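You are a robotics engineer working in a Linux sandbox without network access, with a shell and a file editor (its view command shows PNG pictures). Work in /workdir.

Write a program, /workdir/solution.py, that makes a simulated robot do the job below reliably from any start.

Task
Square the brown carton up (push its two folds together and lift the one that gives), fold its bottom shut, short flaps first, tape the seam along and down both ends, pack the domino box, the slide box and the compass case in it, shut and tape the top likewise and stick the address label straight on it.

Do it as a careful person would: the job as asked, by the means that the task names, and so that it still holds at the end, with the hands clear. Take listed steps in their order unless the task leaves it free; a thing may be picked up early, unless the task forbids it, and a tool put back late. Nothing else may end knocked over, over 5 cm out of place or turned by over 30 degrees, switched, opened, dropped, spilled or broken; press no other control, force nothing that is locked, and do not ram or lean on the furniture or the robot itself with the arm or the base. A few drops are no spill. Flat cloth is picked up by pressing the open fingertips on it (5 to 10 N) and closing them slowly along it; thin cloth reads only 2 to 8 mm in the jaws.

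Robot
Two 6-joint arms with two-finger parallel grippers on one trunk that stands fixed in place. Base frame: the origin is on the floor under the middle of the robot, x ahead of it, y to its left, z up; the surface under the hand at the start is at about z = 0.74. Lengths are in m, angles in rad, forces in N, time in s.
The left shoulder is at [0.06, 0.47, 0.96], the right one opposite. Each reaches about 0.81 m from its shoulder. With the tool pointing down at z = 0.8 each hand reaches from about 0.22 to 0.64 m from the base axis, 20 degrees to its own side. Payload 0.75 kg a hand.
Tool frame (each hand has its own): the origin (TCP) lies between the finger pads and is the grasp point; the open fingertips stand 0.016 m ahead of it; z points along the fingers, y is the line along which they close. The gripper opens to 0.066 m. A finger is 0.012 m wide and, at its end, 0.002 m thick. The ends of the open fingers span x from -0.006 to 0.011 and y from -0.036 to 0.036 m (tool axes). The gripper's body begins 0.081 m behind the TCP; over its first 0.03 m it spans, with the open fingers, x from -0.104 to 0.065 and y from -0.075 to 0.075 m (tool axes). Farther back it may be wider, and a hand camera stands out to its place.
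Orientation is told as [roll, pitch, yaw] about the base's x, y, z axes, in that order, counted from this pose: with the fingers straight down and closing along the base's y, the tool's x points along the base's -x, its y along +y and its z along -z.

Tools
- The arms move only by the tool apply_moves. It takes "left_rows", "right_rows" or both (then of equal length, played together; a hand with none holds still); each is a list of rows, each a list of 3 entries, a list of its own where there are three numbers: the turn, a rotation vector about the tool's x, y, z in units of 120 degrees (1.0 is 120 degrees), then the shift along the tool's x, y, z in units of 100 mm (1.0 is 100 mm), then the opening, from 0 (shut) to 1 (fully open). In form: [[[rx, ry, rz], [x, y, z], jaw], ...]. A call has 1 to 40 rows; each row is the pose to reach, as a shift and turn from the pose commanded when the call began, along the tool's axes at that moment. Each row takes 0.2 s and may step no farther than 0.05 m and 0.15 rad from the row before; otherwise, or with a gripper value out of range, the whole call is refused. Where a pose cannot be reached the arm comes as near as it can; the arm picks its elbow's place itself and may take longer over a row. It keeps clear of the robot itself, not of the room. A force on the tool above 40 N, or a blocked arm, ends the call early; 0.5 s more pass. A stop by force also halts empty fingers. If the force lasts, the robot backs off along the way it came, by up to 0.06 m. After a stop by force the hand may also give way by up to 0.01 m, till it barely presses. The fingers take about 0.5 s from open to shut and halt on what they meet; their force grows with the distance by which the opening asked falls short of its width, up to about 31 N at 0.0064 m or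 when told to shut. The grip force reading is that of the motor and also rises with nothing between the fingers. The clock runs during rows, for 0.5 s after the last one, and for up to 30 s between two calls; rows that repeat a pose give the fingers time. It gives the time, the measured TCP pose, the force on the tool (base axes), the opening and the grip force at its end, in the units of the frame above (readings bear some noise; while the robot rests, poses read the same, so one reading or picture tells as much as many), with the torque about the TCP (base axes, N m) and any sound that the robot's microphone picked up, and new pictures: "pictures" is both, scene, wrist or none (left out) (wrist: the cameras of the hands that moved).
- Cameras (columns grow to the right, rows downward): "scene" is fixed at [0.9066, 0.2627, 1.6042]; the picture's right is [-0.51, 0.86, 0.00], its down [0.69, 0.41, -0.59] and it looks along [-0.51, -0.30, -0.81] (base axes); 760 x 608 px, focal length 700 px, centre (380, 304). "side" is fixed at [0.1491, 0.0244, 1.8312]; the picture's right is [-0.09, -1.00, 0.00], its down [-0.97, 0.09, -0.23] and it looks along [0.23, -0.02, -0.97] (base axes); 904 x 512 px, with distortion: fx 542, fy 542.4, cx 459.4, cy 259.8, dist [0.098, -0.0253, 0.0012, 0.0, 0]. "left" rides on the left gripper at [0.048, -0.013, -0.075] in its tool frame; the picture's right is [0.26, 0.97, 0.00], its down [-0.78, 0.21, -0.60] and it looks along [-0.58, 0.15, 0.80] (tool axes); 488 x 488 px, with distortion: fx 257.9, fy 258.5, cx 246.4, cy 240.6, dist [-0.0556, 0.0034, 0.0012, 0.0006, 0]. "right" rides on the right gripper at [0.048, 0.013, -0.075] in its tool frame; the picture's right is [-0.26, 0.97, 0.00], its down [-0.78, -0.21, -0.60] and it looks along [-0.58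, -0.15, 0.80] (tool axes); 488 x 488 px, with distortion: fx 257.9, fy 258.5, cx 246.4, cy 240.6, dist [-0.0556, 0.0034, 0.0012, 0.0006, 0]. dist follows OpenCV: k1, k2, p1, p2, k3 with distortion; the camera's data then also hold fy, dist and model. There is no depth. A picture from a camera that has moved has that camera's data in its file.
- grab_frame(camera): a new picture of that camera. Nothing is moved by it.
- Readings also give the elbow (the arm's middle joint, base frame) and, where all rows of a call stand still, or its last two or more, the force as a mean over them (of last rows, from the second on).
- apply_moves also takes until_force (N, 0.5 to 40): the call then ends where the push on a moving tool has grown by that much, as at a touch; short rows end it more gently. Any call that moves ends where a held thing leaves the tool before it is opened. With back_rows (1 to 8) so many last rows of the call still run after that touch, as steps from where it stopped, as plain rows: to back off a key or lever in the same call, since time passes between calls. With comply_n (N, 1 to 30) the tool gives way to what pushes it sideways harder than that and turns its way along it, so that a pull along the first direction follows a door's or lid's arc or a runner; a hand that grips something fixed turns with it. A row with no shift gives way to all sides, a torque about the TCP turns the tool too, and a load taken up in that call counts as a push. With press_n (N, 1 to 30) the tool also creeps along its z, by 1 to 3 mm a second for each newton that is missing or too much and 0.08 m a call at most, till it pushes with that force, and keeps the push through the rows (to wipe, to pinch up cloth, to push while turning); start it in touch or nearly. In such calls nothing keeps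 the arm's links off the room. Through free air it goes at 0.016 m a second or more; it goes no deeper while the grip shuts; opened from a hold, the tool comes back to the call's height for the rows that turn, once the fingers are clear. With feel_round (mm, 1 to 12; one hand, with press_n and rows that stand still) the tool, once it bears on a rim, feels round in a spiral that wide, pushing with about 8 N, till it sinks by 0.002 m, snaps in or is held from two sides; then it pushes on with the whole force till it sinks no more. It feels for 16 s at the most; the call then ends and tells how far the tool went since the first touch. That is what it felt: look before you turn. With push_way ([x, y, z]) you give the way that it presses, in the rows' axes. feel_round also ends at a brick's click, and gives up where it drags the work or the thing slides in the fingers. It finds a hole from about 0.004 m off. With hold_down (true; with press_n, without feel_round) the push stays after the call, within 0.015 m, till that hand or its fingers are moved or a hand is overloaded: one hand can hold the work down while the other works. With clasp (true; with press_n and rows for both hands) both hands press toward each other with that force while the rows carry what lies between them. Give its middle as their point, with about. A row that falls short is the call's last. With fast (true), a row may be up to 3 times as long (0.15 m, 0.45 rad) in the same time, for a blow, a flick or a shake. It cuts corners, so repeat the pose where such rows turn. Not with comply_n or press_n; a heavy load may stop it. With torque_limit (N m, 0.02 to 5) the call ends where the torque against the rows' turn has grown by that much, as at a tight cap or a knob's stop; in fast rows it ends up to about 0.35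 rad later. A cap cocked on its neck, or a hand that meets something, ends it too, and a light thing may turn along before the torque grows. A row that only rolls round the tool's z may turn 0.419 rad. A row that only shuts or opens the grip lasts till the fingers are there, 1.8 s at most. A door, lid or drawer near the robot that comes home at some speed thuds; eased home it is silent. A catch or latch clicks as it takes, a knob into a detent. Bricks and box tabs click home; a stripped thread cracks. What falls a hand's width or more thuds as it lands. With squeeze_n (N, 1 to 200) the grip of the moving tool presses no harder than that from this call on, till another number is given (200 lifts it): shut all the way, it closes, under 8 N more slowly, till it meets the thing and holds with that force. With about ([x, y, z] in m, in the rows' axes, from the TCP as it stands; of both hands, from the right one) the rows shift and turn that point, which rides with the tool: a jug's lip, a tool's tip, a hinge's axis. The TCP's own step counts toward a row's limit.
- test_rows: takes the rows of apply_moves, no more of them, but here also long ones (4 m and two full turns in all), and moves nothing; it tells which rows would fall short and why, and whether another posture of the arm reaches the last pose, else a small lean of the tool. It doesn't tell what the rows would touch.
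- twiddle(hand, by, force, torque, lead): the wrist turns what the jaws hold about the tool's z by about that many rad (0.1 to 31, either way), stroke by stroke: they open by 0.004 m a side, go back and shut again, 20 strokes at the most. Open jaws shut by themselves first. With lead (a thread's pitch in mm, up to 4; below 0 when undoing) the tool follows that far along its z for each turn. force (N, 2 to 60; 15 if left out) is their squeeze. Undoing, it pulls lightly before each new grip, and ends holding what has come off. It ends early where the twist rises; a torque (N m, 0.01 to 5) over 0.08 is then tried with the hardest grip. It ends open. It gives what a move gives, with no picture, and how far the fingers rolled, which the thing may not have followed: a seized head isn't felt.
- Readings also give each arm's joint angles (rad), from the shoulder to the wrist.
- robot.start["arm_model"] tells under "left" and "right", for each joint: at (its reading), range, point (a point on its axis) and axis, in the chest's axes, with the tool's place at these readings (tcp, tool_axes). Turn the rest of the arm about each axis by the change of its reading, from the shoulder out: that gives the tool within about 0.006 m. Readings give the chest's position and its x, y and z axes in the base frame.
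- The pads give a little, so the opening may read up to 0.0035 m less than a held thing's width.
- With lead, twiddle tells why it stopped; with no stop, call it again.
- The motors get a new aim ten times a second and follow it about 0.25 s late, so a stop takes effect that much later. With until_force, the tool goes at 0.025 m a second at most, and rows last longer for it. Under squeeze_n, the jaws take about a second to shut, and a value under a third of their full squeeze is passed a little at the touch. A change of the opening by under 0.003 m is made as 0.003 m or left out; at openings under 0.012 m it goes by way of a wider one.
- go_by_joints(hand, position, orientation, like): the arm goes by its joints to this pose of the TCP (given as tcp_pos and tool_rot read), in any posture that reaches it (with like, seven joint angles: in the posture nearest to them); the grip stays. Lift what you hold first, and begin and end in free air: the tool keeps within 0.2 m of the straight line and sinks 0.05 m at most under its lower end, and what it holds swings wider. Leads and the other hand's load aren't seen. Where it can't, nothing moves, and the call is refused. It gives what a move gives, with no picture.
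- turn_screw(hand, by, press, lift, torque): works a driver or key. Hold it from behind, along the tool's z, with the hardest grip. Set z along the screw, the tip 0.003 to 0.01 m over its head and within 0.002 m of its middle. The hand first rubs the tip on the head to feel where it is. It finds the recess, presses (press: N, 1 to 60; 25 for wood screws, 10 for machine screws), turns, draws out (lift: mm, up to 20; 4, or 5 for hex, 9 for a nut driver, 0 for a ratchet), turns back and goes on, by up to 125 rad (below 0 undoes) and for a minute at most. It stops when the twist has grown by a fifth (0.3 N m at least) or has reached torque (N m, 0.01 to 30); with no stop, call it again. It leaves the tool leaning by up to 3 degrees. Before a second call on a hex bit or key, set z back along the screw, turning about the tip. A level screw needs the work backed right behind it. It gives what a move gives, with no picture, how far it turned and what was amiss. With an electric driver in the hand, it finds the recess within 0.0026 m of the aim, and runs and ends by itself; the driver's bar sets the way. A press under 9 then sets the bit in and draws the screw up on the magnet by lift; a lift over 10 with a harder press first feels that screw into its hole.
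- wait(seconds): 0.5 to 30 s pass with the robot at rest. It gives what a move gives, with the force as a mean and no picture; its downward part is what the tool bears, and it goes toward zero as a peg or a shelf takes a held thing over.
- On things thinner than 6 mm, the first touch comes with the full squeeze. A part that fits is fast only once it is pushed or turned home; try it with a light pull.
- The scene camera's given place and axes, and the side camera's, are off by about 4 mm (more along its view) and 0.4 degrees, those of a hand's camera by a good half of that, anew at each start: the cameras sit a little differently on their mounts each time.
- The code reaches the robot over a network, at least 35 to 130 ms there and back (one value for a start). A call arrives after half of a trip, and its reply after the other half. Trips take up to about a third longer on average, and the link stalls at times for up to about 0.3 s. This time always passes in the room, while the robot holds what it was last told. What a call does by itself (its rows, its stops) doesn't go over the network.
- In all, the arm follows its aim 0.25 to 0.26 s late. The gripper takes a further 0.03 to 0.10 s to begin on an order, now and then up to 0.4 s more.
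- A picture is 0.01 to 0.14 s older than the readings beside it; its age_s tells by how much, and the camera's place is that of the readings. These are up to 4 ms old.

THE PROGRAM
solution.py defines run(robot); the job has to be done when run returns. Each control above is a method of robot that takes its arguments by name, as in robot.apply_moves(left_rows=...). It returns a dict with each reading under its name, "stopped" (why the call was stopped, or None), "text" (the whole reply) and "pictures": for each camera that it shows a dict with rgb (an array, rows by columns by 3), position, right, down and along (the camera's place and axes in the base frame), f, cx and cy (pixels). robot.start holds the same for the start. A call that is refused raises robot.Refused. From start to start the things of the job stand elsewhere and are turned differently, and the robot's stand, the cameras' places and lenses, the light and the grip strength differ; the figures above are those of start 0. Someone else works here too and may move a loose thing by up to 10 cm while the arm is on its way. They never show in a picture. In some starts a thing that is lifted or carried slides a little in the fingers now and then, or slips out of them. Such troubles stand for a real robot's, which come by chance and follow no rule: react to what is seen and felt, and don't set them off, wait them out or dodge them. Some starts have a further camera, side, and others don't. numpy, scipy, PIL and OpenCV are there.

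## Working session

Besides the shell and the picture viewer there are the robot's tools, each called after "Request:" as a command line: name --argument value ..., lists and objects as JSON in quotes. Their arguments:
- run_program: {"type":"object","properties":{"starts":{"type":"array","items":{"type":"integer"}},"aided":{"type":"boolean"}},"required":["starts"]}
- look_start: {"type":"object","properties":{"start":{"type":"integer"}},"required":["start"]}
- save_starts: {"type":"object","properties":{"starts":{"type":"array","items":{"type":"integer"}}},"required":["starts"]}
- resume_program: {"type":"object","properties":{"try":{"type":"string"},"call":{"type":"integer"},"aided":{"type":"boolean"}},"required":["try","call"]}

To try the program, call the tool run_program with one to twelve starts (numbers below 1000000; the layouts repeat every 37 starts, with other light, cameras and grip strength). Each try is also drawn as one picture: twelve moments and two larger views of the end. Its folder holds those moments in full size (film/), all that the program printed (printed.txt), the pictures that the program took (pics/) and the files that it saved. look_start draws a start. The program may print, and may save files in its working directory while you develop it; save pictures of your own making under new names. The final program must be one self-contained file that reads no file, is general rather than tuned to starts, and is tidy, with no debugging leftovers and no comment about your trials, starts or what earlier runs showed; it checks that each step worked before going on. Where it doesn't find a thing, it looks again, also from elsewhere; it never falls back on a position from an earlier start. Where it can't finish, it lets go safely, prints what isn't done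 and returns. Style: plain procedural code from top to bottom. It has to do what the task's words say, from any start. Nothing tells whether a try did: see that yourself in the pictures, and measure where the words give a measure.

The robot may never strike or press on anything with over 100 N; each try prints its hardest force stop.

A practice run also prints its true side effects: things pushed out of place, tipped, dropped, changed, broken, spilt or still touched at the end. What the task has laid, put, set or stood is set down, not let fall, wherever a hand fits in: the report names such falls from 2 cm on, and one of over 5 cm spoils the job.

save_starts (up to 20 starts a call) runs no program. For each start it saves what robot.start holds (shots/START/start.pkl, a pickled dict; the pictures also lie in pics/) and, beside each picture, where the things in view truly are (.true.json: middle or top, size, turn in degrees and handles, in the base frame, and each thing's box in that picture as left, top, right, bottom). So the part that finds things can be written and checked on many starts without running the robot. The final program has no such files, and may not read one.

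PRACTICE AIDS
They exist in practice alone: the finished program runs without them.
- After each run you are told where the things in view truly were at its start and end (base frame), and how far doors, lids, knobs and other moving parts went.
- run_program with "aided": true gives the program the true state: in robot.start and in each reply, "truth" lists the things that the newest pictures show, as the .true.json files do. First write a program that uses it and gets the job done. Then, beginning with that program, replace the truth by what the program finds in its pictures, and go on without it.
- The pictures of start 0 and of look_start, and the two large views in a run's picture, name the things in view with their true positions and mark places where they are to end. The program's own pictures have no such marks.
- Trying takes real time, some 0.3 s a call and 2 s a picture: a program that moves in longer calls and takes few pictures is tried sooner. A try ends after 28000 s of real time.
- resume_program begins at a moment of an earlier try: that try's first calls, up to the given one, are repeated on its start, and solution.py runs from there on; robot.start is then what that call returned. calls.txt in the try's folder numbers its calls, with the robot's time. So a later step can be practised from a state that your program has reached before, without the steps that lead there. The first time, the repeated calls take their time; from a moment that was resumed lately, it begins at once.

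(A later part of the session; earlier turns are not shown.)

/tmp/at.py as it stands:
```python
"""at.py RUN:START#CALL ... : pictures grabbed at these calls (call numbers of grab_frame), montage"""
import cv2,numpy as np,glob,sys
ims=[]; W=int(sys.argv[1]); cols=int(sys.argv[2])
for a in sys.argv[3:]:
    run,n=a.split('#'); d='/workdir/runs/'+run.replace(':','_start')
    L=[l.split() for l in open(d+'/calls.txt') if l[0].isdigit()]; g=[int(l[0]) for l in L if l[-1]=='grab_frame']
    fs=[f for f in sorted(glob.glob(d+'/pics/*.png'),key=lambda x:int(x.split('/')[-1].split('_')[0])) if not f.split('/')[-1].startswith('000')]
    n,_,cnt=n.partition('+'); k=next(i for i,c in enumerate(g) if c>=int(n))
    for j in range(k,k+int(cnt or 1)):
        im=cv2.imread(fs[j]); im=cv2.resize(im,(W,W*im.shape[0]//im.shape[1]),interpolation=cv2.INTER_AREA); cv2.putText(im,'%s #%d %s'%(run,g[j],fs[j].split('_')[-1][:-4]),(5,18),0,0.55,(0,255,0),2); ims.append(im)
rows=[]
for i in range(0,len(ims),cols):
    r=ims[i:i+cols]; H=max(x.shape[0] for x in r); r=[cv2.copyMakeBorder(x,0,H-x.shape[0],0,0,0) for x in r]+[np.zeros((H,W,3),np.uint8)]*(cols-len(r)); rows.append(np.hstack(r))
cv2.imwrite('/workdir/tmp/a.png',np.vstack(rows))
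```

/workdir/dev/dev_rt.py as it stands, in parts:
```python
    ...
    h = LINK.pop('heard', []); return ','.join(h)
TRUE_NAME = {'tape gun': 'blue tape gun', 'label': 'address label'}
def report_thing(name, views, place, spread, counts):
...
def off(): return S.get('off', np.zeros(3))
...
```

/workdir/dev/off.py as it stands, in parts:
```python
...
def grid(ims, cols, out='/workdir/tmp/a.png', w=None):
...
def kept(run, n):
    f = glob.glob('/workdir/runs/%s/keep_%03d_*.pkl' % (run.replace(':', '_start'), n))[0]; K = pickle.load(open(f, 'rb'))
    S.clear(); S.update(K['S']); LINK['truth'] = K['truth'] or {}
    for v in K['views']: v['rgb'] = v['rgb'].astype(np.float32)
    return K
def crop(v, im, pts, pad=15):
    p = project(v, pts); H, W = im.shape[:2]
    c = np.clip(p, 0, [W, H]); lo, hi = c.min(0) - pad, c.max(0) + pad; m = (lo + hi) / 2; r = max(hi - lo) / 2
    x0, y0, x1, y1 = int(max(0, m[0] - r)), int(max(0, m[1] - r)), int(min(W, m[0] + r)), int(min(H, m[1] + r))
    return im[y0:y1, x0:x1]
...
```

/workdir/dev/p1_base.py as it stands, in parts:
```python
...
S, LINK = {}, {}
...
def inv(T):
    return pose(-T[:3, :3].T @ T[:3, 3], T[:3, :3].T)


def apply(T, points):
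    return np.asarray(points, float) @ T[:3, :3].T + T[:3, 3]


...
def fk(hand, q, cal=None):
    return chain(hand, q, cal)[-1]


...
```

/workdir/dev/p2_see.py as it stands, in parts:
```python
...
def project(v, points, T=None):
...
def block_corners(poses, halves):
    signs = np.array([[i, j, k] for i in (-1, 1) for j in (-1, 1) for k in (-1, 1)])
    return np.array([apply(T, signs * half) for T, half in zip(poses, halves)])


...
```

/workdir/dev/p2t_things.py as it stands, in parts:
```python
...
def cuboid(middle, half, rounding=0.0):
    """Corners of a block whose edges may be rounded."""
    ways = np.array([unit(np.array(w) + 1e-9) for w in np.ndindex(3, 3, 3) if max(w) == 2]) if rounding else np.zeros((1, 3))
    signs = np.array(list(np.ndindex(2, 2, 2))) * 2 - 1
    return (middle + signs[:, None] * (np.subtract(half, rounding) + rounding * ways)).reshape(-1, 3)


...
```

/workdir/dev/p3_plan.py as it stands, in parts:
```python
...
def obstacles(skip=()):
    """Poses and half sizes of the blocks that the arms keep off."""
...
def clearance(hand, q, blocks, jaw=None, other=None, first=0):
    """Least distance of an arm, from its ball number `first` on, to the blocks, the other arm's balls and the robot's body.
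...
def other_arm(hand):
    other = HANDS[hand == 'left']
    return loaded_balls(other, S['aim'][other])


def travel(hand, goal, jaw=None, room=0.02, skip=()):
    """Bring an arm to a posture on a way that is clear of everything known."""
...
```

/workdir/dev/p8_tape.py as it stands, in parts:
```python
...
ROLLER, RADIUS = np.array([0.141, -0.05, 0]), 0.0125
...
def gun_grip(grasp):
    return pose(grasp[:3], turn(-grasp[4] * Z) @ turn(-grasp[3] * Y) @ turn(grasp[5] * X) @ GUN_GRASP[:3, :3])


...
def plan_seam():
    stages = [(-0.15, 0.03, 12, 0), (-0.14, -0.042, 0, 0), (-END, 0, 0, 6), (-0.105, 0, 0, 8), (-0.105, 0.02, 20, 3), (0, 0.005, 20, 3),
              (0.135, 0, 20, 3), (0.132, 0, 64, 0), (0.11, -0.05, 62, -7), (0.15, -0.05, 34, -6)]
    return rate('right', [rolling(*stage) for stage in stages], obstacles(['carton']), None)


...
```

```bash
cd /workdir/runs; grep -h "LABEL" 089_*/log.txt | cut -c1-120 | head -24; cat /workdir/dev/off.py | head -60; sed -n '/^def find_edges/,/^def plates/p' /workdir/dev/p2_see.py
```

```text
  LABEL [-36.4  -0.1  -0.9   4.7] 44/45 40/39 0/93 [ 1. -3.  3.] -0.1
  LABEL [-38.   -0.3  -0.8   5.4] 51/51 50/53 0/94 [ 1. -2.  2.] -0.2
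  LABEL [-30.4  -2.3  -1.    5.2] 41/42 0/0 0/91 [-4. -4.  5.] -0.6
  LABEL [-33.7  -1.   -1.4   6.2] 32/32 30/38 0/92 [-2. -1.  3.] -0.2
  LABEL [-38.4   2.3   0.2   4.6] 48/49 24/30 0/91 [ 2. -2.  2.] -1.3
  LABEL [-37.7   0.9  -0.6   5.4] 51/52 35/39 0/94 [-1.  0.  3.] -0.1
  LABEL [-33.3   1.   -0.5   5.3] 35/39 82/83 0/89 [-0. -1.  1.] 0.2
  LABEL [-34.1   1.9  -0.9   5.4] 42/45 62/66 0/88 [ 1. -0.  2.] 0.3
  LABEL [-37.2   3.1  -0.5   5.4] 37/38 70/72 0/88 [-2. -1.  3.] -0.1
  LABEL [-38.7   3.8  -0.3   6. ] 42/43 43/49 0/88 [-2.  0.  2.] 0.5
  LABEL [-27.9  -1.1  -0.6  12.5] 24/47 0/0 4/98 [-8.  2.  3.] -0.8
  LABEL [-23.9   1.6  -3.5  -0.2] 29/45 0/0 16/86 [-7.  5. 11.] 1.3
  LABEL [-33.6   0.   -1.5   5.8] 32/39 76/76 0/94 [ 3. -2.  2.] -0.3
  LABEL [-34.   -0.6  -1.6   6.9] 39/41 57/62 1/96 [ 2. -0.  0.] -0.3
  LABEL [-30.8   0.9  -0.    3.4] 36/39 20/31 0/84 [-3.  3.  3.] 0.2
  LABEL [-33.    1.4  -0.1   5.9] 36/37 0/0 0/92 [-1.  3.  2.] 0.8
  LABEL [-38.3   2.3  -0.1   4.4] 49/50 25/38 0/89 [-1. -0.  2.] -0.5
  LABEL [-38.1   1.1  -0.1   5.7] 44/45 19/26 0/91 [-3.  2.  3.] -0.5
"""offline loader of the solution parts"""
import glob, os, pickle, json, sys
os.chdir('/workdir/dev')
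for _f in sorted(glob.glob('/workdir/dev/p[0-9]*.py')) + ['/workdir/dev/dev_rt.py']:
    exec(compile(open(_f).read(), _f, 'exec'))
def log(*a, **k):
    if VERBOSE: print(*a, **k)
VERBOSE = True
def keep(*a): pass
def mark(*a): pass
def things(s):
    T = {}
    for c in ['scene', 'side', 'left', 'right']:
        f = f'/workdir/shots/{s}/pics/000_{c}.true.json'
        if os.path.exists(f):
            for t in json.load(open(f))['things']: T[t['name']] = t
    return T
def start_views(s):
    st = pickle.load(open(f'/workdir/shots/{s}/start.pkl', 'rb')); LINK['last'] = st
    S['cal'] = {n: np.zeros(18 if n in HANDS else 6) for n in st['pictures']}
    S['gain'] = {}
    return {n: view(n, p) for n, p in st['pictures'].items()}
def starts(): return sorted(int(x) for x in os.listdir('/workdir/shots'))
def grid(ims, cols, out='/workdir/tmp/a.png', w=None):
    if w: ims = [cv2.resize(i, (w, int(i.shape[0] * w / i.shape[1])), interpolation=cv2.INTER_AREA if w < i.shape[1] else cv2.INTER_CUBIC) for i in ims]
    ims = [np.clip(i,0,255) for i in ims]
    ims = [i if i.ndim == 3 else np.dstack([i] * 3) for i in ims]
    W = max(i.shape[1] for i in ims); rows = []
    for k in range(0, len(ims), cols):
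        r = ims[k:k + cols]; H = max(i.shape[0] for i in r)
        r = [cv2.copyMakeBorder(i.astype(np.uint8), 0, H - i.shape[0], 0, W - i.shape[1], 0) for i in r] + [np.zeros((H, W, 3), np.uint8)] * (cols - len(r))
        rows.append(np.hstack(r))
    cv2.imwrite(out, np.vstack(rows)[:, :, ::-1])
def draw(v, poses, outline=None, window=3):
    im = np.clip(v['rgb'],0,255).astype(np.uint8)
    body, local, outward, along, colour = (outline or carton_outline)(poses, v, window)
    P = np.einsum('nij,nj->ni', poses[body, :3, :3], local) + poses[body, :3, 3]
    O, A = (np.einsum('nij,nj->ni', poses[body, :3, :3], a) for a in (outward, along))
    if len(P):
        px, n, found, shown = find_edges(v, P, O, A, colour, window); uv = project(v, P)
        good = found & (np.linalg.norm(px - uv, axis=1) < 1.5)
        for p, g in zip(uv, good): cv2.circle(im, tuple(np.round(p * 8).astype(int).tolist()), 10, (0, 255, 0) if g else (255, 0, 255), -1, cv2.LINE_AA, 3)
    return im
def kept(run, n):
    f = glob.glob('/workdir/runs/%s/keep_%03d_*.pkl' % (run.replace(':', '_start'), n))[0]; K = pickle.load(open(f, 'rb'))
    S.clear(); S.update(K['S']); LINK['truth'] = K['truth'] or {}
    for v in K['views']: v['rgb'] = v['rgb'].astype(np.float32)
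    return K
def crop(v, im, pts, pad=15):
    p = project(v, pts); H, W = im.shape[:2]
    c = np.clip(p, 0, [W, H]); lo, hi = c.min(0) - pad, c.max(0) + pad; m = (lo + hi) / 2; r = max(hi - lo) / 2
    x0, y0, x1, y1 = int(max(0, m[0] - r)), int(max(0, m[1] - r)), int(min(W, m[0] + r)), int(min(H, m[1] + r))
    return im[y0:y1, x0:x1]
def pic_view(f):
    """a hand camera's view from a saved picture; S must hold that run's state"""
    name = f[:-4].split('_')[-1]; p = json.load(open(f[:-4] + '.json')); p['rgb'] = cv2.imread(f)[:, :, ::-1]
    u, _, vt = np.linalg.svd(np.column_stack([p['right'], p['down'], p['along']])); told = pose(p['position'], u @ vt)
    q = max(postures(name, told @ inv(S['mount'][name]), NOMINAL), key=lambda q: q[4])
    v = dict(name=name, rgb=p['rgb'].astype(np.float32) * S['gain'].get(name, 1), told=S['mount'][name], f=np.array([p['f'], p['fy']]), c=np.array([p['cx'], p['cy']]), dist=np.array(p['dist'], float),
             q={h: q if h == name else np.array([0.15, -0.35, 1.65, 0, 1.6, 0.15]) for h in HANDS}, width={h: 0.066 for h in HANDS})
def find_edges(v, points, outward, along, colour, window):
    """Near each projected edge point, the step out of the colour: pixel, normal, found, could be seen."""
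    if 'soft' not in v:
        v['soft'] = cv2.GaussianBlur(v['rgb'].astype(np.float32), (0, 0), 0.8)
    pixels = project(v, points)
    t = project(v, points + 1e-3 * along) - pixels
    n = t[:, ::-1] * [1, -1] / (np.linalg.norm(t, axis=1)[:, None] + 1e-9)
    n *= np.where(np.sum(n * (project(v, points + 1e-3 * outward) - pixels), 1) < 0, -1, 1)[:, None]
    offsets = np.arange(-2 * window - 6, 2 * window + 7) / 2
    line = pixels[:, None] + offsets[:, None] * n[:, None]
    profile = sample(v['soft'], line)
    own, robot, shown = colour(profile), is_robot(profile), inside(v, line, 1)
    a, b = profile[:, 4:-8], profile[:, 8:-4]
    step = np.linalg.norm(a - b, axis=2) / (np.linalg.norm(a + b, axis=2) / 2 + 60)
    valid = own[:, :-12] & shown[:, :-12] & shown[:, 12:] & ~(robot[:, 12:] & (window > 5))
    score = step * valid * np.where(own[:, 12:], 0.7 if colour is is_card else 0.15, 1) * np.exp(-0.5 * (offsets[6:-6] / window) ** 2)
    k = np.clip(score.argmax(1), 1, score.shape[1] - 2)
    low, top, high = (step[np.arange(len(k)), k + i] for i in (-1, 0, 1))
    found = (score[np.arange(len(k)), k] > 0.035) & (top >= 0.97 * low) & (top >= 0.97 * high)
    fine = np.clip((high - low) / (2 * np.maximum(2 * top - low - high, 1e-6)), -1, 1)
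    middle = len(offsets) // 2
    return pixels + (offsets[6:-6][k] + fine / 2)[:, None] * n, n, found, shown[:, middle] & ~robot[:, middle - 6]


def refine(views, model, outline, x, sigma, windows, cameras=None):
    """Fit the numbers x of a model to edges. Gives x, its spread and each view's share of edges found.

    model(x) gives the poses of its bodies, outline(poses, view, window) the edge points to look for.
    """
    x, start, free = np.array(x, float), np.array(x, float), np.flatnonzero(sigma)
    sigma = np.asarray(sigma, float)[free]
    cameras = cameras or (lambda _: [v['T'] for v in views])
    for window in windows:
        poses, matches = model(x), []
        for v, T in zip(views, cameras(x)):
            v['T'] = T
            body, local, outward, along, colour = outline(poses, v, window)
            points, outward, along = (np.einsum('nij,nj->ni', poses[body, :3, :3], a) for a in (local, outward, along))
            pixels, n, found, shown = find_edges(v, points + poses[body, :3, 3], outward, along, colour, window)
            matches.append((body[found], np.c_[local, np.ones(len(local))][found], pixels[found], n[found], shown.sum()))

        def misses(x):
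            poses = model(x)
            return [np.sum((project(v, np.einsum('nij,nj->ni', poses[body, :3], local), T) - pixels) * n, 1)
                    for v, T, (body, local, pixels, n, _) in zip(views, cameras(x), matches)]

        r = np.concatenate(misses(x))
        J = np.column_stack([(np.concatenate(misses(x + 1e-5 * np.eye(len(x))[j])) - r) / 1e-5 for j in free]) * sigma
        now, change = (x - start)[free] / sigma, np.zeros(len(free))
        for scale in np.geomspace(window, max(0.7, window / 6), 8):
            w = 0.5 / (1 + ((r + J @ change) / scale) ** 2) ** 2 / max(1.0, scale)
            H = J.T @ (w[:, None] * J) + np.eye(len(free))
            change = -np.linalg.solve(H, J.T @ (w * r) + now)
        x[free] += change * sigma
    spread = np.zeros(len(x))
    spread[free] = np.sqrt(np.diag(np.linalg.inv(H))) * sigma
    counts = np.array([[np.sum(np.abs(r) < 1.5), match[4]] for r, match in zip(misses(x), matches)])
    for v, T in zip(views, cameras(x)):
        v['T'] = T
    return x, spread, counts


def face_edges(poses, halves, v, faces, spacing):
    """Points along the rims of faces (block, axis, side) that the camera sees, and whether a block lies beyond."""
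    body, local, outward, along = [], [], [], []
    for b, axis, side in faces:
        for k in range(3):
            if k != axis:
                m = 3 - k - axis
                count = max(2, int(2 * halves[b, m] / spacing))
                for s in (-1, 1):
                    p = np.zeros((count, 3))
                    p[:, axis], p[:, k] = side * halves[b, axis], s * halves[b, k]
                    p[:, m] = np.linspace(-1, 1, count) * (halves[b, m] - 0.005)
                    body += [b] * count
                    local.append(p)
                    outward += [s * np.eye(3)[k]] * count
                    along += [np.eye(3)[m]] * count
    body, local, outward, along = np.array(body), np.vstack(local), np.array(outward), np.array(along)
    eye = v['T'][:3, 3]
    points, inner, outer = (np.einsum('nij,nj->ni', poses[body, :3, :3], local + d * outward) + poses[body, :3, 3]
                            for d in (0, -0.003, 0.007))
    keep = inside(v, project(v, points), 2) & ((points - eye) @ v['T'][:3, 2] > 0.02) & ~behind_arms(v, points)
    keep &= (hits(eye, inner, poses, halves).min(1) > 0.995) & (hits(eye, points, poses, halves * 0.98).min(1) > 0.98)
    beyond = hits(eye, outer, poses, halves)
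    return body[keep], local[keep], outward[keep], along[keep], beyond[keep]


# -------------------------------------------------------------- the carton

LENGTH, BREADTH, HEIGHT, CARD, FLAP = 0.2205, 0.150, 0.096, 0.0035, 0.0755
# The carton's x runs along its long walls, its z toward its bottom. The walls are front (-y), right,
# back and left. Its shape is the angle of its corners, then the inward angles of the four bottom
# flaps and the four top flaps.
FLAT = np.r_[np.radians(2), np.zeros(8)]
ON_FRONT = np.column_stack([X, Z, -Y])
PLATES = np.array([[LENGTH / 2, HEIGHT / 2, CARD / 2], [BREADTH / 2, HEIGHT / 2 - CARD, CARD / 2]] * 2
                  + [[LENGTH / 2 - 0.003, FLAP / 2, CARD / 2], [BREADTH / 2 - 0.003, FLAP / 2, CARD / 2]] * 4)


def plates(T, shape):
```

```bash
cd /workdir/dev; cat > /tmp/lb.py <<'EOF'
exec(open('/workdir/dev/off.py').read())
ims=[]
for run in sys.argv[1:]:
    run,_,k=run.partition('/')
    f=sorted(glob.glob('/workdir/runs/%s/keep_*_label.pkl'%run.replace(':','_start')))[int(k or 0)]
    K=kept(run,int(f.split('keep_')[1][:3])); t=K['truth'].get('address label')
    v=K['views'][-1]; ims.append(v['rgb'])
    T=fk('left',v['q']['left']); w=K['views'][-2]
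    ims.append(crop(w,w['rgb'],apply(T,cuboid([0,0,0.03],[0.05,0.05,0.05]))))
    print(run,k,v['width']['left'],t and {a:t[a] for a in t if a in('centre','yaw','tilt')})
grid([cv2.resize(i,(300,300)) for i in ims],4)
EOF
python3 /tmp/lb.py 091:10 091:15 091:27/1 091:31/1 091:0/1 091:19/1
```

```text
091:10  0.0 {'centre': [0.516, 0.284, 0.872], 'yaw': -59.0, 'tilt': 34}
091:15  0.0002 {'centre': [0.484, 0.289, 0.876], 'yaw': -64.0, 'tilt': 33}
091:27 1 0.0 {'centre': [0.398, 0.015, 0.904], 'yaw': -112.0, 'tilt': 43}
091:31 1 0.0 {'centre': [0.39, 0.011, 0.91], 'yaw': -115.0, 'tilt': 43}
091:0 1 0.0 {'centre': [0.392, 0.012, 0.903], 'yaw': -115.0, 'tilt': 42}
091:19 1 0.0 {'centre': [0.388, 0.014, 0.908], 'yaw': -114.0, 'tilt': 43}
```

View /workdir/tmp/a.png

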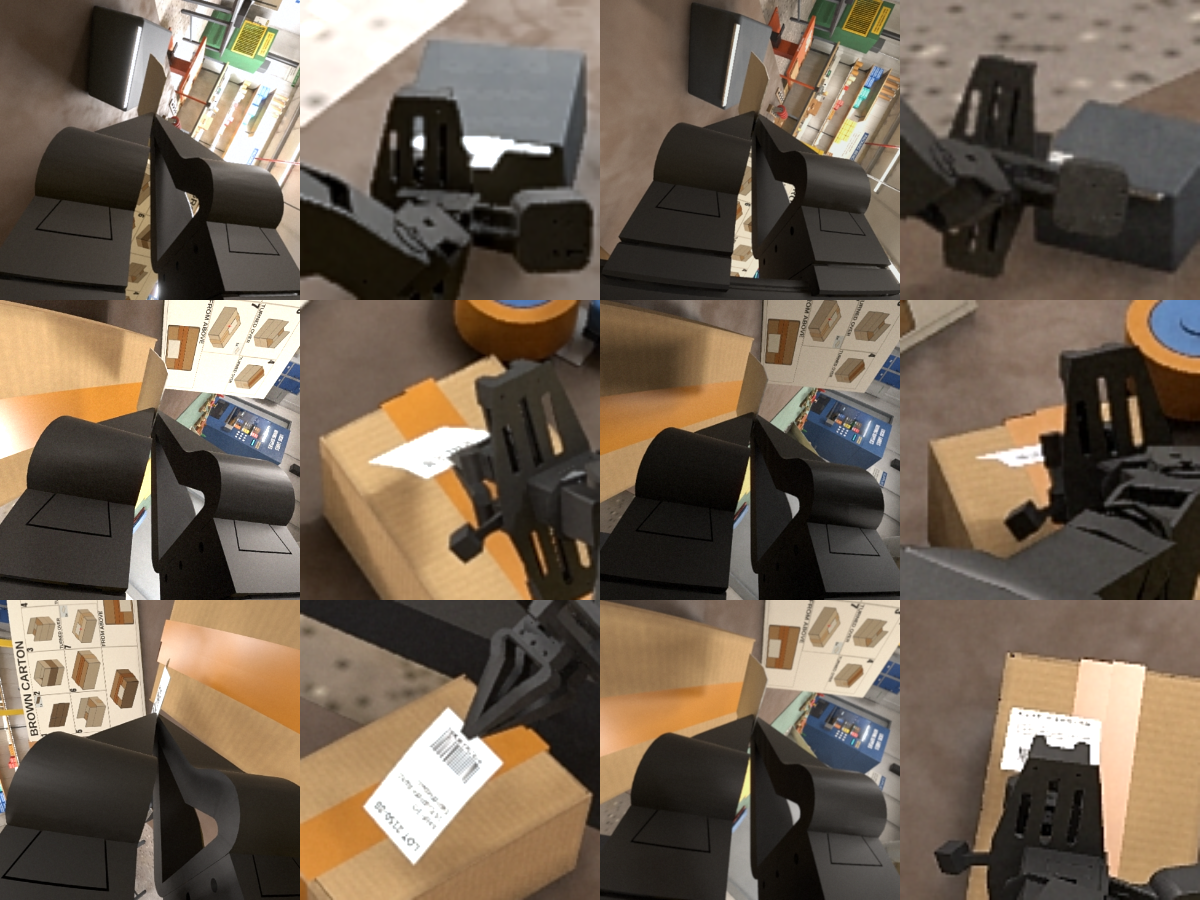

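```bash
cd /workdir/dev; sed -n '/^def note_held/,/^def box_grasp/p' p6_room.py | head -40; sed -n '/^def plan_gun/,/^def free_places/p' p6_room.py; grep -nE "STEP|TROUBLE|STOP|GUN|THING tape" ../runs/091_start29/log.txt | tail -32 | cut -c1-230
```

```text
def note_held(hand, name, balls):
    S['rest'][name], S['held'][hand], S['load'][hand] = S['place'].pop(name), name, balls
    if name != 'label':
        del S['things'][name]


def unload(hand):
    for key in ('held', 'load', 'point', 'weight'):
        S[key].pop(hand, None)


def take_box(name, plan):
    """Grasp a box and lift it; gives the hand."""
    hand, half = hand_for(S['place'][name][:3, 3]), BOXES[name][0]
    above, T = approach(hand, name, plan, 1)
    for goal, step in ((shifted(T, 0.022 * Z), 0.015), (T, 0.008)):
        move(**{hand: goal}, step=step)
        settle(**{hand: goal}, tries=2)
    squeeze(hand, SQUEEZE[name])
    log('  GRIP', name, width(hand), LINK['last'][hand + '_gripper_force'])  # DEV
    check(holds(hand, 2 * half[1]), 'the %s is not between the fingers' % name)
    S['box grasp'] = inv(S['place'][name]) @ T
    note_held(hand, name, np.c_[apply(inv(S['box grasp']), np.outer(np.linspace(-1, 1, 5), X * (half[0] - 0.02))), [0.033] * 5])
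    move(**{hand: above}, step=0.012)
    return hand


def check_box(hand):
    name = S['held'][hand]
    check(holds(hand, 2 * BOXES[name][0][1]), 'the %s has slipped out of the hand' % name)


def put_box(hand, goal):
    """Set the box in the hand down on the table."""
    name = S['held'][hand]
    check_box(hand)
    paths = [[shifted(goal @ pose(R=rot(Z, a)) @ S['box grasp'], d * Z) for d in (0.06, 0.002)] for a in (0, 180)]
    _, q, path = choose(hand, paths, obstacles(), 0.85, first=-1)
    check(q is not None, 'the %s can not be put down' % name)
    travel(hand, q[0], None, 0.012)
def plan_gun(gun, count=6):
    blocks = obstacles(['tape gun', 'table'])
    options = [choose('right', [path[:count]], blocks, 0.8) for path in gun_grasps(gun)]
    return max(options, key=lambda option: min(option[0], 0.1))


def box_grasp(name, along, lean):
    """Tool pose in a box's frame, with the fingers down its long sides."""
    return tip([along, 0, BOXES[name][0][2] - 0.014], rot(Y, -lean) @ DOWN)


def plan_packing(name, T):
    options = [(plan_box(name, T, [box_grasp(name, 0.043 - STOWAGE[name][0], lean)]), lean) for lean in (28, 22, 34)]
    return max(options, key=lambda option: min(option[0][0], 0.15))[0]


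def plan_box(name, T, grasps):
    blocks = obstacles([name])
    paths = [[shifted(T @ pose(R=rot(Z, half)) @ G, d * Z) for d in (0.06, 0)] for G in grasps for half in (0, 180)]
    return choose(hand_for(T[:3, 3]), paths, blocks, 1)


def handiness(name, T):
    """The mark for taking a thing from this place while the carton stands at its site."""
    carton = S['things']['carton']
    if name == 'tape gun':
        S['things']['carton'] = ([planar(*SITE, TURNED)], [np.array([0.12, 0.085, 0.2])])
        mark, path, _ = plan_gun(T)
    else:
        S['things']['carton'] = ([planar(*SITE, ALONG)], [np.array([0.125, 0.09, 0.18])])
        mark, path, _ = plan_packing(name, T)
    S['things']['carton'] = carton
    return min([mark] + [margin(q) - 0.03 for q in path or ()])


def balls_over(T, half, radius):
    """Balls that cover the footprint of a block."""
    spans = [np.linspace(-h, h, int(h / radius) + 2) for h in half[:2]]
    points = apply(T, np.stack(np.meshgrid(*spans, [0]), -1).reshape(-1, 3))
    return np.c_[points[:, :2], np.full((len(points), 2), [TABLE + 0.015, radius])]


def thing_balls(name, T, radius):
    return np.vstack([balls_over(T @ P, half, radius) for P, half in KINDS[name][2]])


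def room_of(name, T, zone):
    """Distance of a thing in some pose from a zone that is given as balls."""
    blocks = np.array([T @ P for P, _ in KINDS[name][2]]), np.array([half for _, half in KINDS[name][2]])
    return distances(zone[:, :3], zone[:, 3], blocks).min()


def site():
    return SITE if S['carton'][2, 2] < -0.5 else STAND


def off_site():
    return gap(deck(), planar(*site(), 0, deck()[2, 3]))[0] > 0.025 or abs(yaw_of(deck())) > 0.17


def site_zone():
    return np.vstack([[*place, TABLE + 0.025, 0.156] for place in (STAND, SITE)] + [balls_over(planar(*STAND, ALONG), [0.13, 0.078], 0.012)])


def free_places(name, zone, ignore=()):
262:  GUN [-66 -19 -10] [47.1  0.3 -0.5] at [-252 -458  -88] true [-257 -457  -78] lean 43 F [-4  5 -5] w21.7 24/67 98/150 
267:#397 t=656 | r [ 0.603 -0.356 0.982] e[ 108 -303 -170] r[-45.9 -1.8 56.4] F[ 0 1 -2] w21.7 g29 STOP stopped in row 5 (right hand): the arm was blocked; the commanded pose is now the measured one
268:TROUBLE 3 stopped in row 5 (right hand): the arm was blocked; the commanded pose is now the measured @ tape_seam:2251 lay_tape:2230 travel:949 #398
275:  THING tape gun     [ 0.564 -0.286] -31 err [2.3 0. ] 0.4 spread [0.1 0.1] 1/4 208/277
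276:  THING tape gun     [ 0.564 -0.286] -31 err [2.3 0. ] 0.4 spread [0.1 0.1] 1/4 207/277
288:  THING tape gun     [ 0.562 -0.287] -30  spread [0.5 0.4] 11/23 0/0 109/150
289:  THING tape gun     [ 0.562 -0.287] -30  spread [0.5 0.4] 10/23 0/0 108/150
298:  THING tape gun     [ 0.564 -0.285] -29  spread [3.4 5. ] 15/20
299:  THING tape gun     [ 0.641 -0.378] 108  spread [5.7 6.6] 3/62
300:  THING tape gun     [ 0.591 -0.316] -52  spread [4.5 5.9] 5/36
301:  THING tape gun     [ 0.571 -0.359] -0  spread [8.3 8.4] 1/75
302:  THING tape gun     [ 0.564 -0.285] -31 err [2.2 0.5] 0.4 spread [0.1 0.1] 0/4 219/289
303:  THING tape gun     [ 0.564 -0.285] -31 err [2.2 0.5] 0.4 spread [0.1 0.1] 0/4 219/289
304:  THING tape gun     [ 0.564 -0.285] -31 err [2.2 0.5] 0.4 spread [0.1 0.1] 219/289
305:  GUN [-64 -19 -11] [46.   0.4 -0.4] at [-256 -465  -82] true [-261 -464  -72] lean 44 F [-4  6 -4] w21.7 26/69 91/147 
310:#444 t=732 | r [ 0.601 -0.355 0.981] e[ 105 -301 -169] r[-47.1 -1.5 56.7] F[-7 -1 -5] w21.7 g28 STOP stopped in row 5 (right hand): the arm was blocked; the commanded pose is now the measured one
311:TROUBLE 4 stopped in row 5 (right hand): the arm was blocked; the commanded pose is now the measured @ tape_seam:2251 lay_tape:2230 travel:949 #445
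318:  THING tape gun     [ 0.563 -0.283] -30 err [ 1.6 -0.1] 0.5 spread [0.1 0.1] 0/4 232/299
319:  THING tape gun     [ 0.563 -0.283] -31 err [ 1.6 -0.1] 0.5 spread [0.1 0.1] 0/4 234/299
331:  THING tape gun     [ 0.562 -0.284] -30  spread [0.6 0.4] 17/23 0/0 112/147
332:  THING tape gun     [ 0.562 -0.284] -30  spread [0.6 0.4] 17/23 0/0 113/147
341:  THING tape gun     [ 0.563 -0.282] -29  spread [3.2 5. ] 16/23
342:  THING tape gun     [ 0.638 -0.371] 108  spread [6.1 7.8] 2/62
343:  THING tape gun     [ 0.594 -0.312] -58  spread [4.6 5.8] 4/41
344:  THING tape gun     [ 0.582 -0.326] -29  spread [4.3 6.8] 3/57
345:  THING tape gun     [ 0.563 -0.283] -31 err [ 1.7 -0.2] 0.4 spread [0.1 0.1] 1/4 210/284
346:  THING tape gun     [ 0.563 -0.283] -31 err [ 1.7 -0.2] 0.4 spread [0.1 0.1] 1/4 210/284
347:  THING tape gun     [ 0.563 -0.283] -31 err [ 1.7 -0.2] 0.4 spread [0.1 0.1] 210/284
348:  GUN [-65 -19 -12] [48.8 -0.  -0.5] at [-251 -458  -90] true [-256 -455  -83] lean 41 F [-5  6 -6] w21.7 24/67 96/154 
353:#488 t=806 | r [ 0.6 -0.356 0.971] e[ 104 -303 -180] r[-43.9 0.1 58.1] F[-6 0 -6] w21.7 g29 STOP stopped in row 5 (right hand): the force on the tool passed its limit at 40 N (the readings are from after the
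354:TROUBLE 5 stopped in row 5 (right hand): the force on the tool passed its limit at 40 N (the reading @ tape_seam:2251 lay_tape:2230 travel:949 #489
363:    t0 = time.time(); persist(STEPS[k][1]); h = heard()
```

View /workdir/runs/091_start29/film.png

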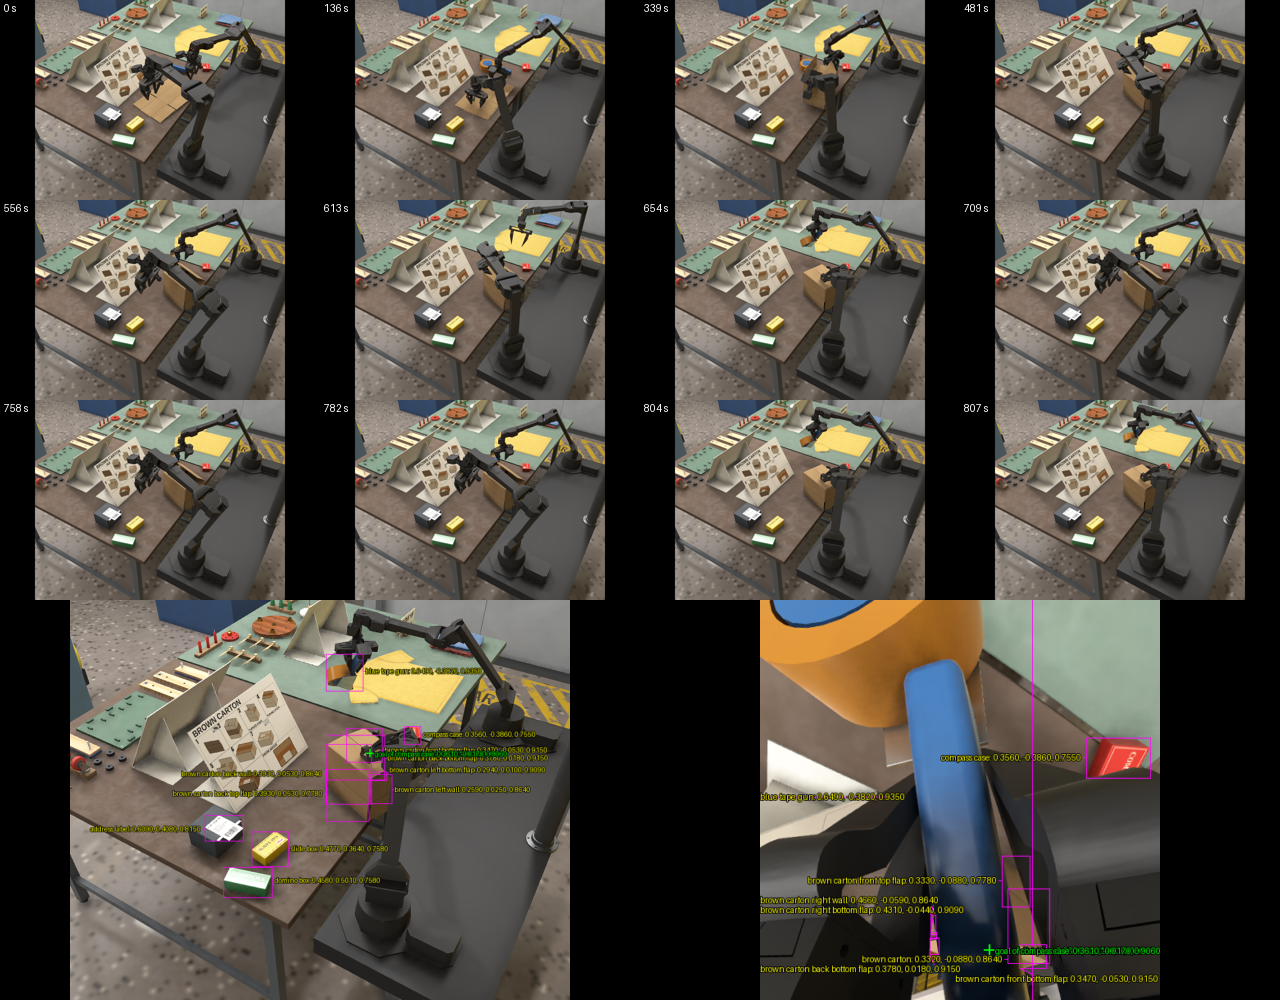

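```bash
cd /workdir/dev; grep -nE "STEP|TROUBLE|STOP" ../runs/091_start29/log.txt | cut -c1-260 | head -16; sed -n 256,268p ../runs/091_start29/log.txt | cut -c1-200; ls ../runs/091_start29 | tr '\n' ' ' | cut -c1-900; grep -E "^ *39[4-8]\b" ../runs/091_start29/calls.txt | cut -c1-700
```

```text
9:STEP 0 finding the carton done t=89 real 107 
18:STEP 1 finding the other things done t=101 real 20 
27:STEP 2 making room done t=121 real 27 
59:STEP 3 squaring the carton done t=230 real 171 
66:STEP 4 standing it up done t=262 real 49 
108:STEP 5 folding its bottom done t=407 real 266 
128:STEP 6 turning it done t=433 real 41 
145:#266 t=446 | r [ 0.588 -0.27 0.919] e[-14 4 -12] r[ 0.1 -0.2 0.1] F[4 2 0] w0.0 g16 STOP stopped in row 18 (right hand): the held thing left the tool; the commanded pose is now the measured one
146:TROUBLE 0 stopped in row 18 (right hand): the held thing left the tool; the commanded pose is now th @ tape_seam:2250 take_gun:2098 #267
181:#304 t=503 | r [ 0.606 -0.341 0.958] e[ 108 -289 -193] r[-44.6 -2.5 69.6] F[ 2 1 -4] w21.7 g29 STOP stopped in row 4 (right hand): the force on the tool passed its limit at 40 N (the readings are from after the
182:TROUBLE 1 stopped in row 4 (right hand): the force on the tool passed its limit at 40 N (the reading @ tape_seam:2251 lay_tape:2230 travel:949 #305
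224:#352 t=580 | r [ 0.604 -0.359 0.978] e[ 108 -307 -174] r[-45.9 -0.9 56.5] F[-7 -1 -7] w21.7 g29 STOP stopped in row 5 (right hand): the arm was blocked; the commanded pose is now the measured one
225:TROUBLE 2 stopped in row 5 (right hand): the arm was blocked; the commanded pose is now the measured @ tape_seam:2251 lay_tape:2230 travel:949 #353
267:#397 t=656 | r [ 0.603 -0.356 0.982] e[ 108 -303 -170] r[-45.9 -1.8 56.4] F[ 0 1 -2] w21.7 g29 STOP stopped in row 5 (right hand): the arm was blocked; the commanded pose is now the measured one
268:TROUBLE 3 stopped in row 5 (right hand): the arm was blocked; the commanded pose is now the measured @ tape_seam:2251 lay_tape:2230 travel:949 #398
310:#444 t=732 | r [ 0.601 -0.355 0.981] e[ 105 -301 -169] r[-47.1 -1.5 56.7] F[-7 -1 -5] w21.7 g28 STOP stopped in row 5 (right hand): the arm was blocked; the commanded pose is now the measured one
  THING tape gun     [ 0.636 -0.373] 102  spread [5.7 5.5] 4/62
  THING tape gun     [ 0.57  -0.334] -33  spread [8.2 7.7] 2/57
  THING tape gun     [ 0.588 -0.382] 43  spread [8.4 7.9] 2/75
  THING tape gun     [ 0.562 -0.283] -31 err [2.1 0.2] 1.1 spread [0.1 0.1] 0/4 218/271
  THING tape gun     [ 0.562 -0.283] -31 err [2.1 0.2] 1.1 spread [0.1 0.1] 0/4 219/271
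  THING tape gun     [ 0.562 -0.283] -31 err [2.1 0.2] 1.1 spread [0.1 0.1] 218/271
  GUN [-66 -19 -10] [47.1  0.3 -0.5] at [-252 -458  -88] true [-257 -457  -78] lean 43 F [-4  5 -5] w21.7 24/67 98/150 
  seam 0.40051525441701546
  enter left hold_flaps 0.44 0
  FIT [ 0.363 -0.012  0.864] yaw -22 89,53,90,54,91,1,1,-0,0 0.80 128/144 75/89 err [ 1 -2 -1] dev [1 1 1]
  FIT [ 0.363 -0.012  0.863] yaw -22 88,90,90,90,91,1,1,-0,0 0.71 132/168 48/65 err [ 1 -1  0] dev [2 1 0]
#397 t=656 | r [ 0.603 -0.356 0.982] e[ 108 -303 -170] r[-45.9 -1.8 56.4] F[ 0 1 -2] w21.7 g29 STOP stopped in row 5 (right hand): the arm was blocked; the commanded pose is now the measured one
TROUBLE 3 stopped in row 5 (right hand): the arm was blocked; the commanded pose is now the measured @ tape_seam:2251 lay_tape:2230 travel:949 #398
calls.txt film film.png keep_062_things.pkl keep_065_thing.pkl keep_078_fit.pkl keep_086_fit.pkl keep_091_fit.pkl keep_110_fit.pkl keep_115_fit.pkl keep_123_fit.pkl keep_128_fit.pkl keep_153_fit.pkl keep_158_fit.pkl keep_171_fit.pkl keep_176_fit.pkl keep_191_fit.pkl keep_196_fit.pkl keep_210_fit.pkl keep_220_fit.pkl keep_229_fit.pkl keep_239_fit.pkl keep_245_fit.pkl keep_259_fit.pkl keep_263_thing.pkl keep_283_fit.pkl keep_287_thing.pkl keep_290_thing.pkl keep_296_gun.pkl keep_299_fit.pkl keep_303_fit.pkl keep_328_fit.pkl keep_337_thing.pkl keep_344_gun.pkl keep_347_fit.pkl keep_351_fit.pkl keep_373_fit.pkl keep_382_thing.pkl keep_389_gun.pkl keep_392_fit.pkl keep_396_fit.pkl keep_421_fit.pkl keep_430_thing.pkl keep_436_gun.pkl keep_439_fit.pkl keep_443_fit.pkl keep_465_fit.pkl keep_474_thing.pkl keep_480_gun.pkl keep_483_fit.pkl keep_487_fit.pkl log.txt mark_1.pkl mark_2.pkl mark_3.pkl 
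394 654.1 s apply_moves
395 654.1 s grab_frame
396 654.2 s grab_frame
397 656.0 s apply_moves
398 656.7 s go_by_joints
```

```bash
cd /workdir/dev; cat > /tmp/t29.py <<'EOF'
exec(open('/workdir/dev/off.py').read())
K=kept('091:29',396); np.set_printoptions(precision=2,suppress=True,linewidth=150)
def swing(goals,jaws=None):
    a=S['aim']['right']; print('from',a)
    for b in goals['right']:
        print('to',b)
        for t in np.linspace(0,1,7):
            q=a+t*(b-a); T=fk('right',q); G=T@inv(gun_grip(S['grasp']))
            print('  ',q,T[:3,3].round(3),'roller',apply(G,ROLLER).round(3),'clear %.3f'%clearance('right',q,obstacles(),None,other_arm('right')))
        a=b
    raise SystemExit
travel('right',plan_seam()[1][0],None,0.012)
EOF
python3 /tmp/t29.py; python3 /tmp/at.py 420 3 091:29#395+2 091:29#399+1 2>&1 | tail -2; ls ../runs/091_start29/film | head -30
```

```text
from [ 0.28  0.74  0.74 -0.01  1.66 -2.29]
to [-0.04  0.16  0.77  0.07  1.47 -1.67]
   [ 0.28  0.74  0.74 -0.01  1.66 -2.29] [ 0.58 -0.32  0.97] roller [ 0.7  -0.42  0.83] clear -0.033
   [ 0.23  0.64  0.74  0.01  1.63 -2.19] [ 0.59 -0.34  1.02] roller [ 0.7  -0.45  0.88] clear -0.011
   [ 0.18  0.55  0.75  0.02  1.6  -2.08] [ 0.6  -0.37  1.07] roller [ 0.7  -0.49  0.94] clear 0.014
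   [ 0.12  0.45  0.75  0.03  1.56 -1.98] [ 0.59 -0.39  1.12] roller [ 0.7  -0.52  1.  ] clear 0.055
   [ 0.07  0.36  0.76  0.05  1.53 -1.88] [ 0.58 -0.42  1.18] roller [ 0.68 -0.56  1.05] clear 0.084
   [ 0.02  0.26  0.77  0.06  1.5  -1.78] [ 0.57 -0.45  1.23] roller [ 0.66 -0.59  1.1 ] clear 0.084
   [-0.04  0.16  0.77  0.07  1.47 -1.67] [ 0.55 -0.47  1.27] roller [ 0.64 -0.61  1.15] clear 0.084
to [ 0.7   0.42  0.86  0.21  1.12 -0.57]
   [-0.04  0.16  0.77  0.07  1.47 -1.67] [ 0.55 -0.47  1.27] roller [ 0.64 -0.61  1.15] clear 0.084
   [ 0.09  0.21  0.79  0.09  1.41 -1.49] [ 0.56 -0.4   1.26] roller [ 0.65 -0.53  1.11] clear 0.084
   [ 0.21  0.25  0.8   0.12  1.35 -1.3 ] [ 0.57 -0.34  1.24] roller [ 0.65 -0.44  1.07] clear 0.084
   [ 0.33  0.29  0.81  0.14  1.29 -1.12] [ 0.57 -0.26  1.22] roller [ 0.64 -0.34  1.04] clear 0.084
   [ 0.45  0.34  0.83  0.16  1.23 -0.94] [ 0.56 -0.19  1.2 ] roller [ 0.61 -0.25  1.  ] clear 0.084
   [ 0.58  0.38  0.84  0.19  1.18 -0.75] [ 0.53 -0.12  1.17] roller [ 0.56 -0.16  0.97] clear 0.084
   [ 0.7   0.42  0.86  0.21  1.12 -0.57] [ 0.49 -0.05  1.15] roller [ 0.5  -0.07  0.94] clear 0.040
00_0s.png
01_136s.png
02_339s.png
03_481s.png
04_556s.png
05_613s.png
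06_654s.png
07_709s.png
08_758s.png
09_782s.png
10_804s.png
11_807s.png
```

```bash
cd /workdir/dev; cat > /tmp/t29b.py <<'EOF'
exec(open('/workdir/dev/off.py').read())
fs=sorted(glob.glob('/workdir/runs/091_start29/pics/*'))
ims=[]
for n in (389,392,396):
    K=kept('091:29',n); v=K['views'][0]; im=v['rgb'].copy()
    T=fk('right',v['q']['right'])
    if n==396:
        B=block_corners(*S['things']['board']).reshape(-1,3)
        for p in project(v,B): cv2.circle(im,tuple(p.astype(int).tolist()),3,(255,0,0),-1)
        ims.append(im[0:330,100:520])
    if n==389: ims.append(K['views'][-1]['rgb'])
ims.append(cv2.imread('/workdir/runs/091_start29/film/11_807s.png')[0:330,100:520,::-1])
K=kept('091:29',382); ims.append(K['views'][-1]['rgb'])
grid(ims,2,w=600)
EOF
python3 /tmp/t29b.py
```

```text
(no output)
```

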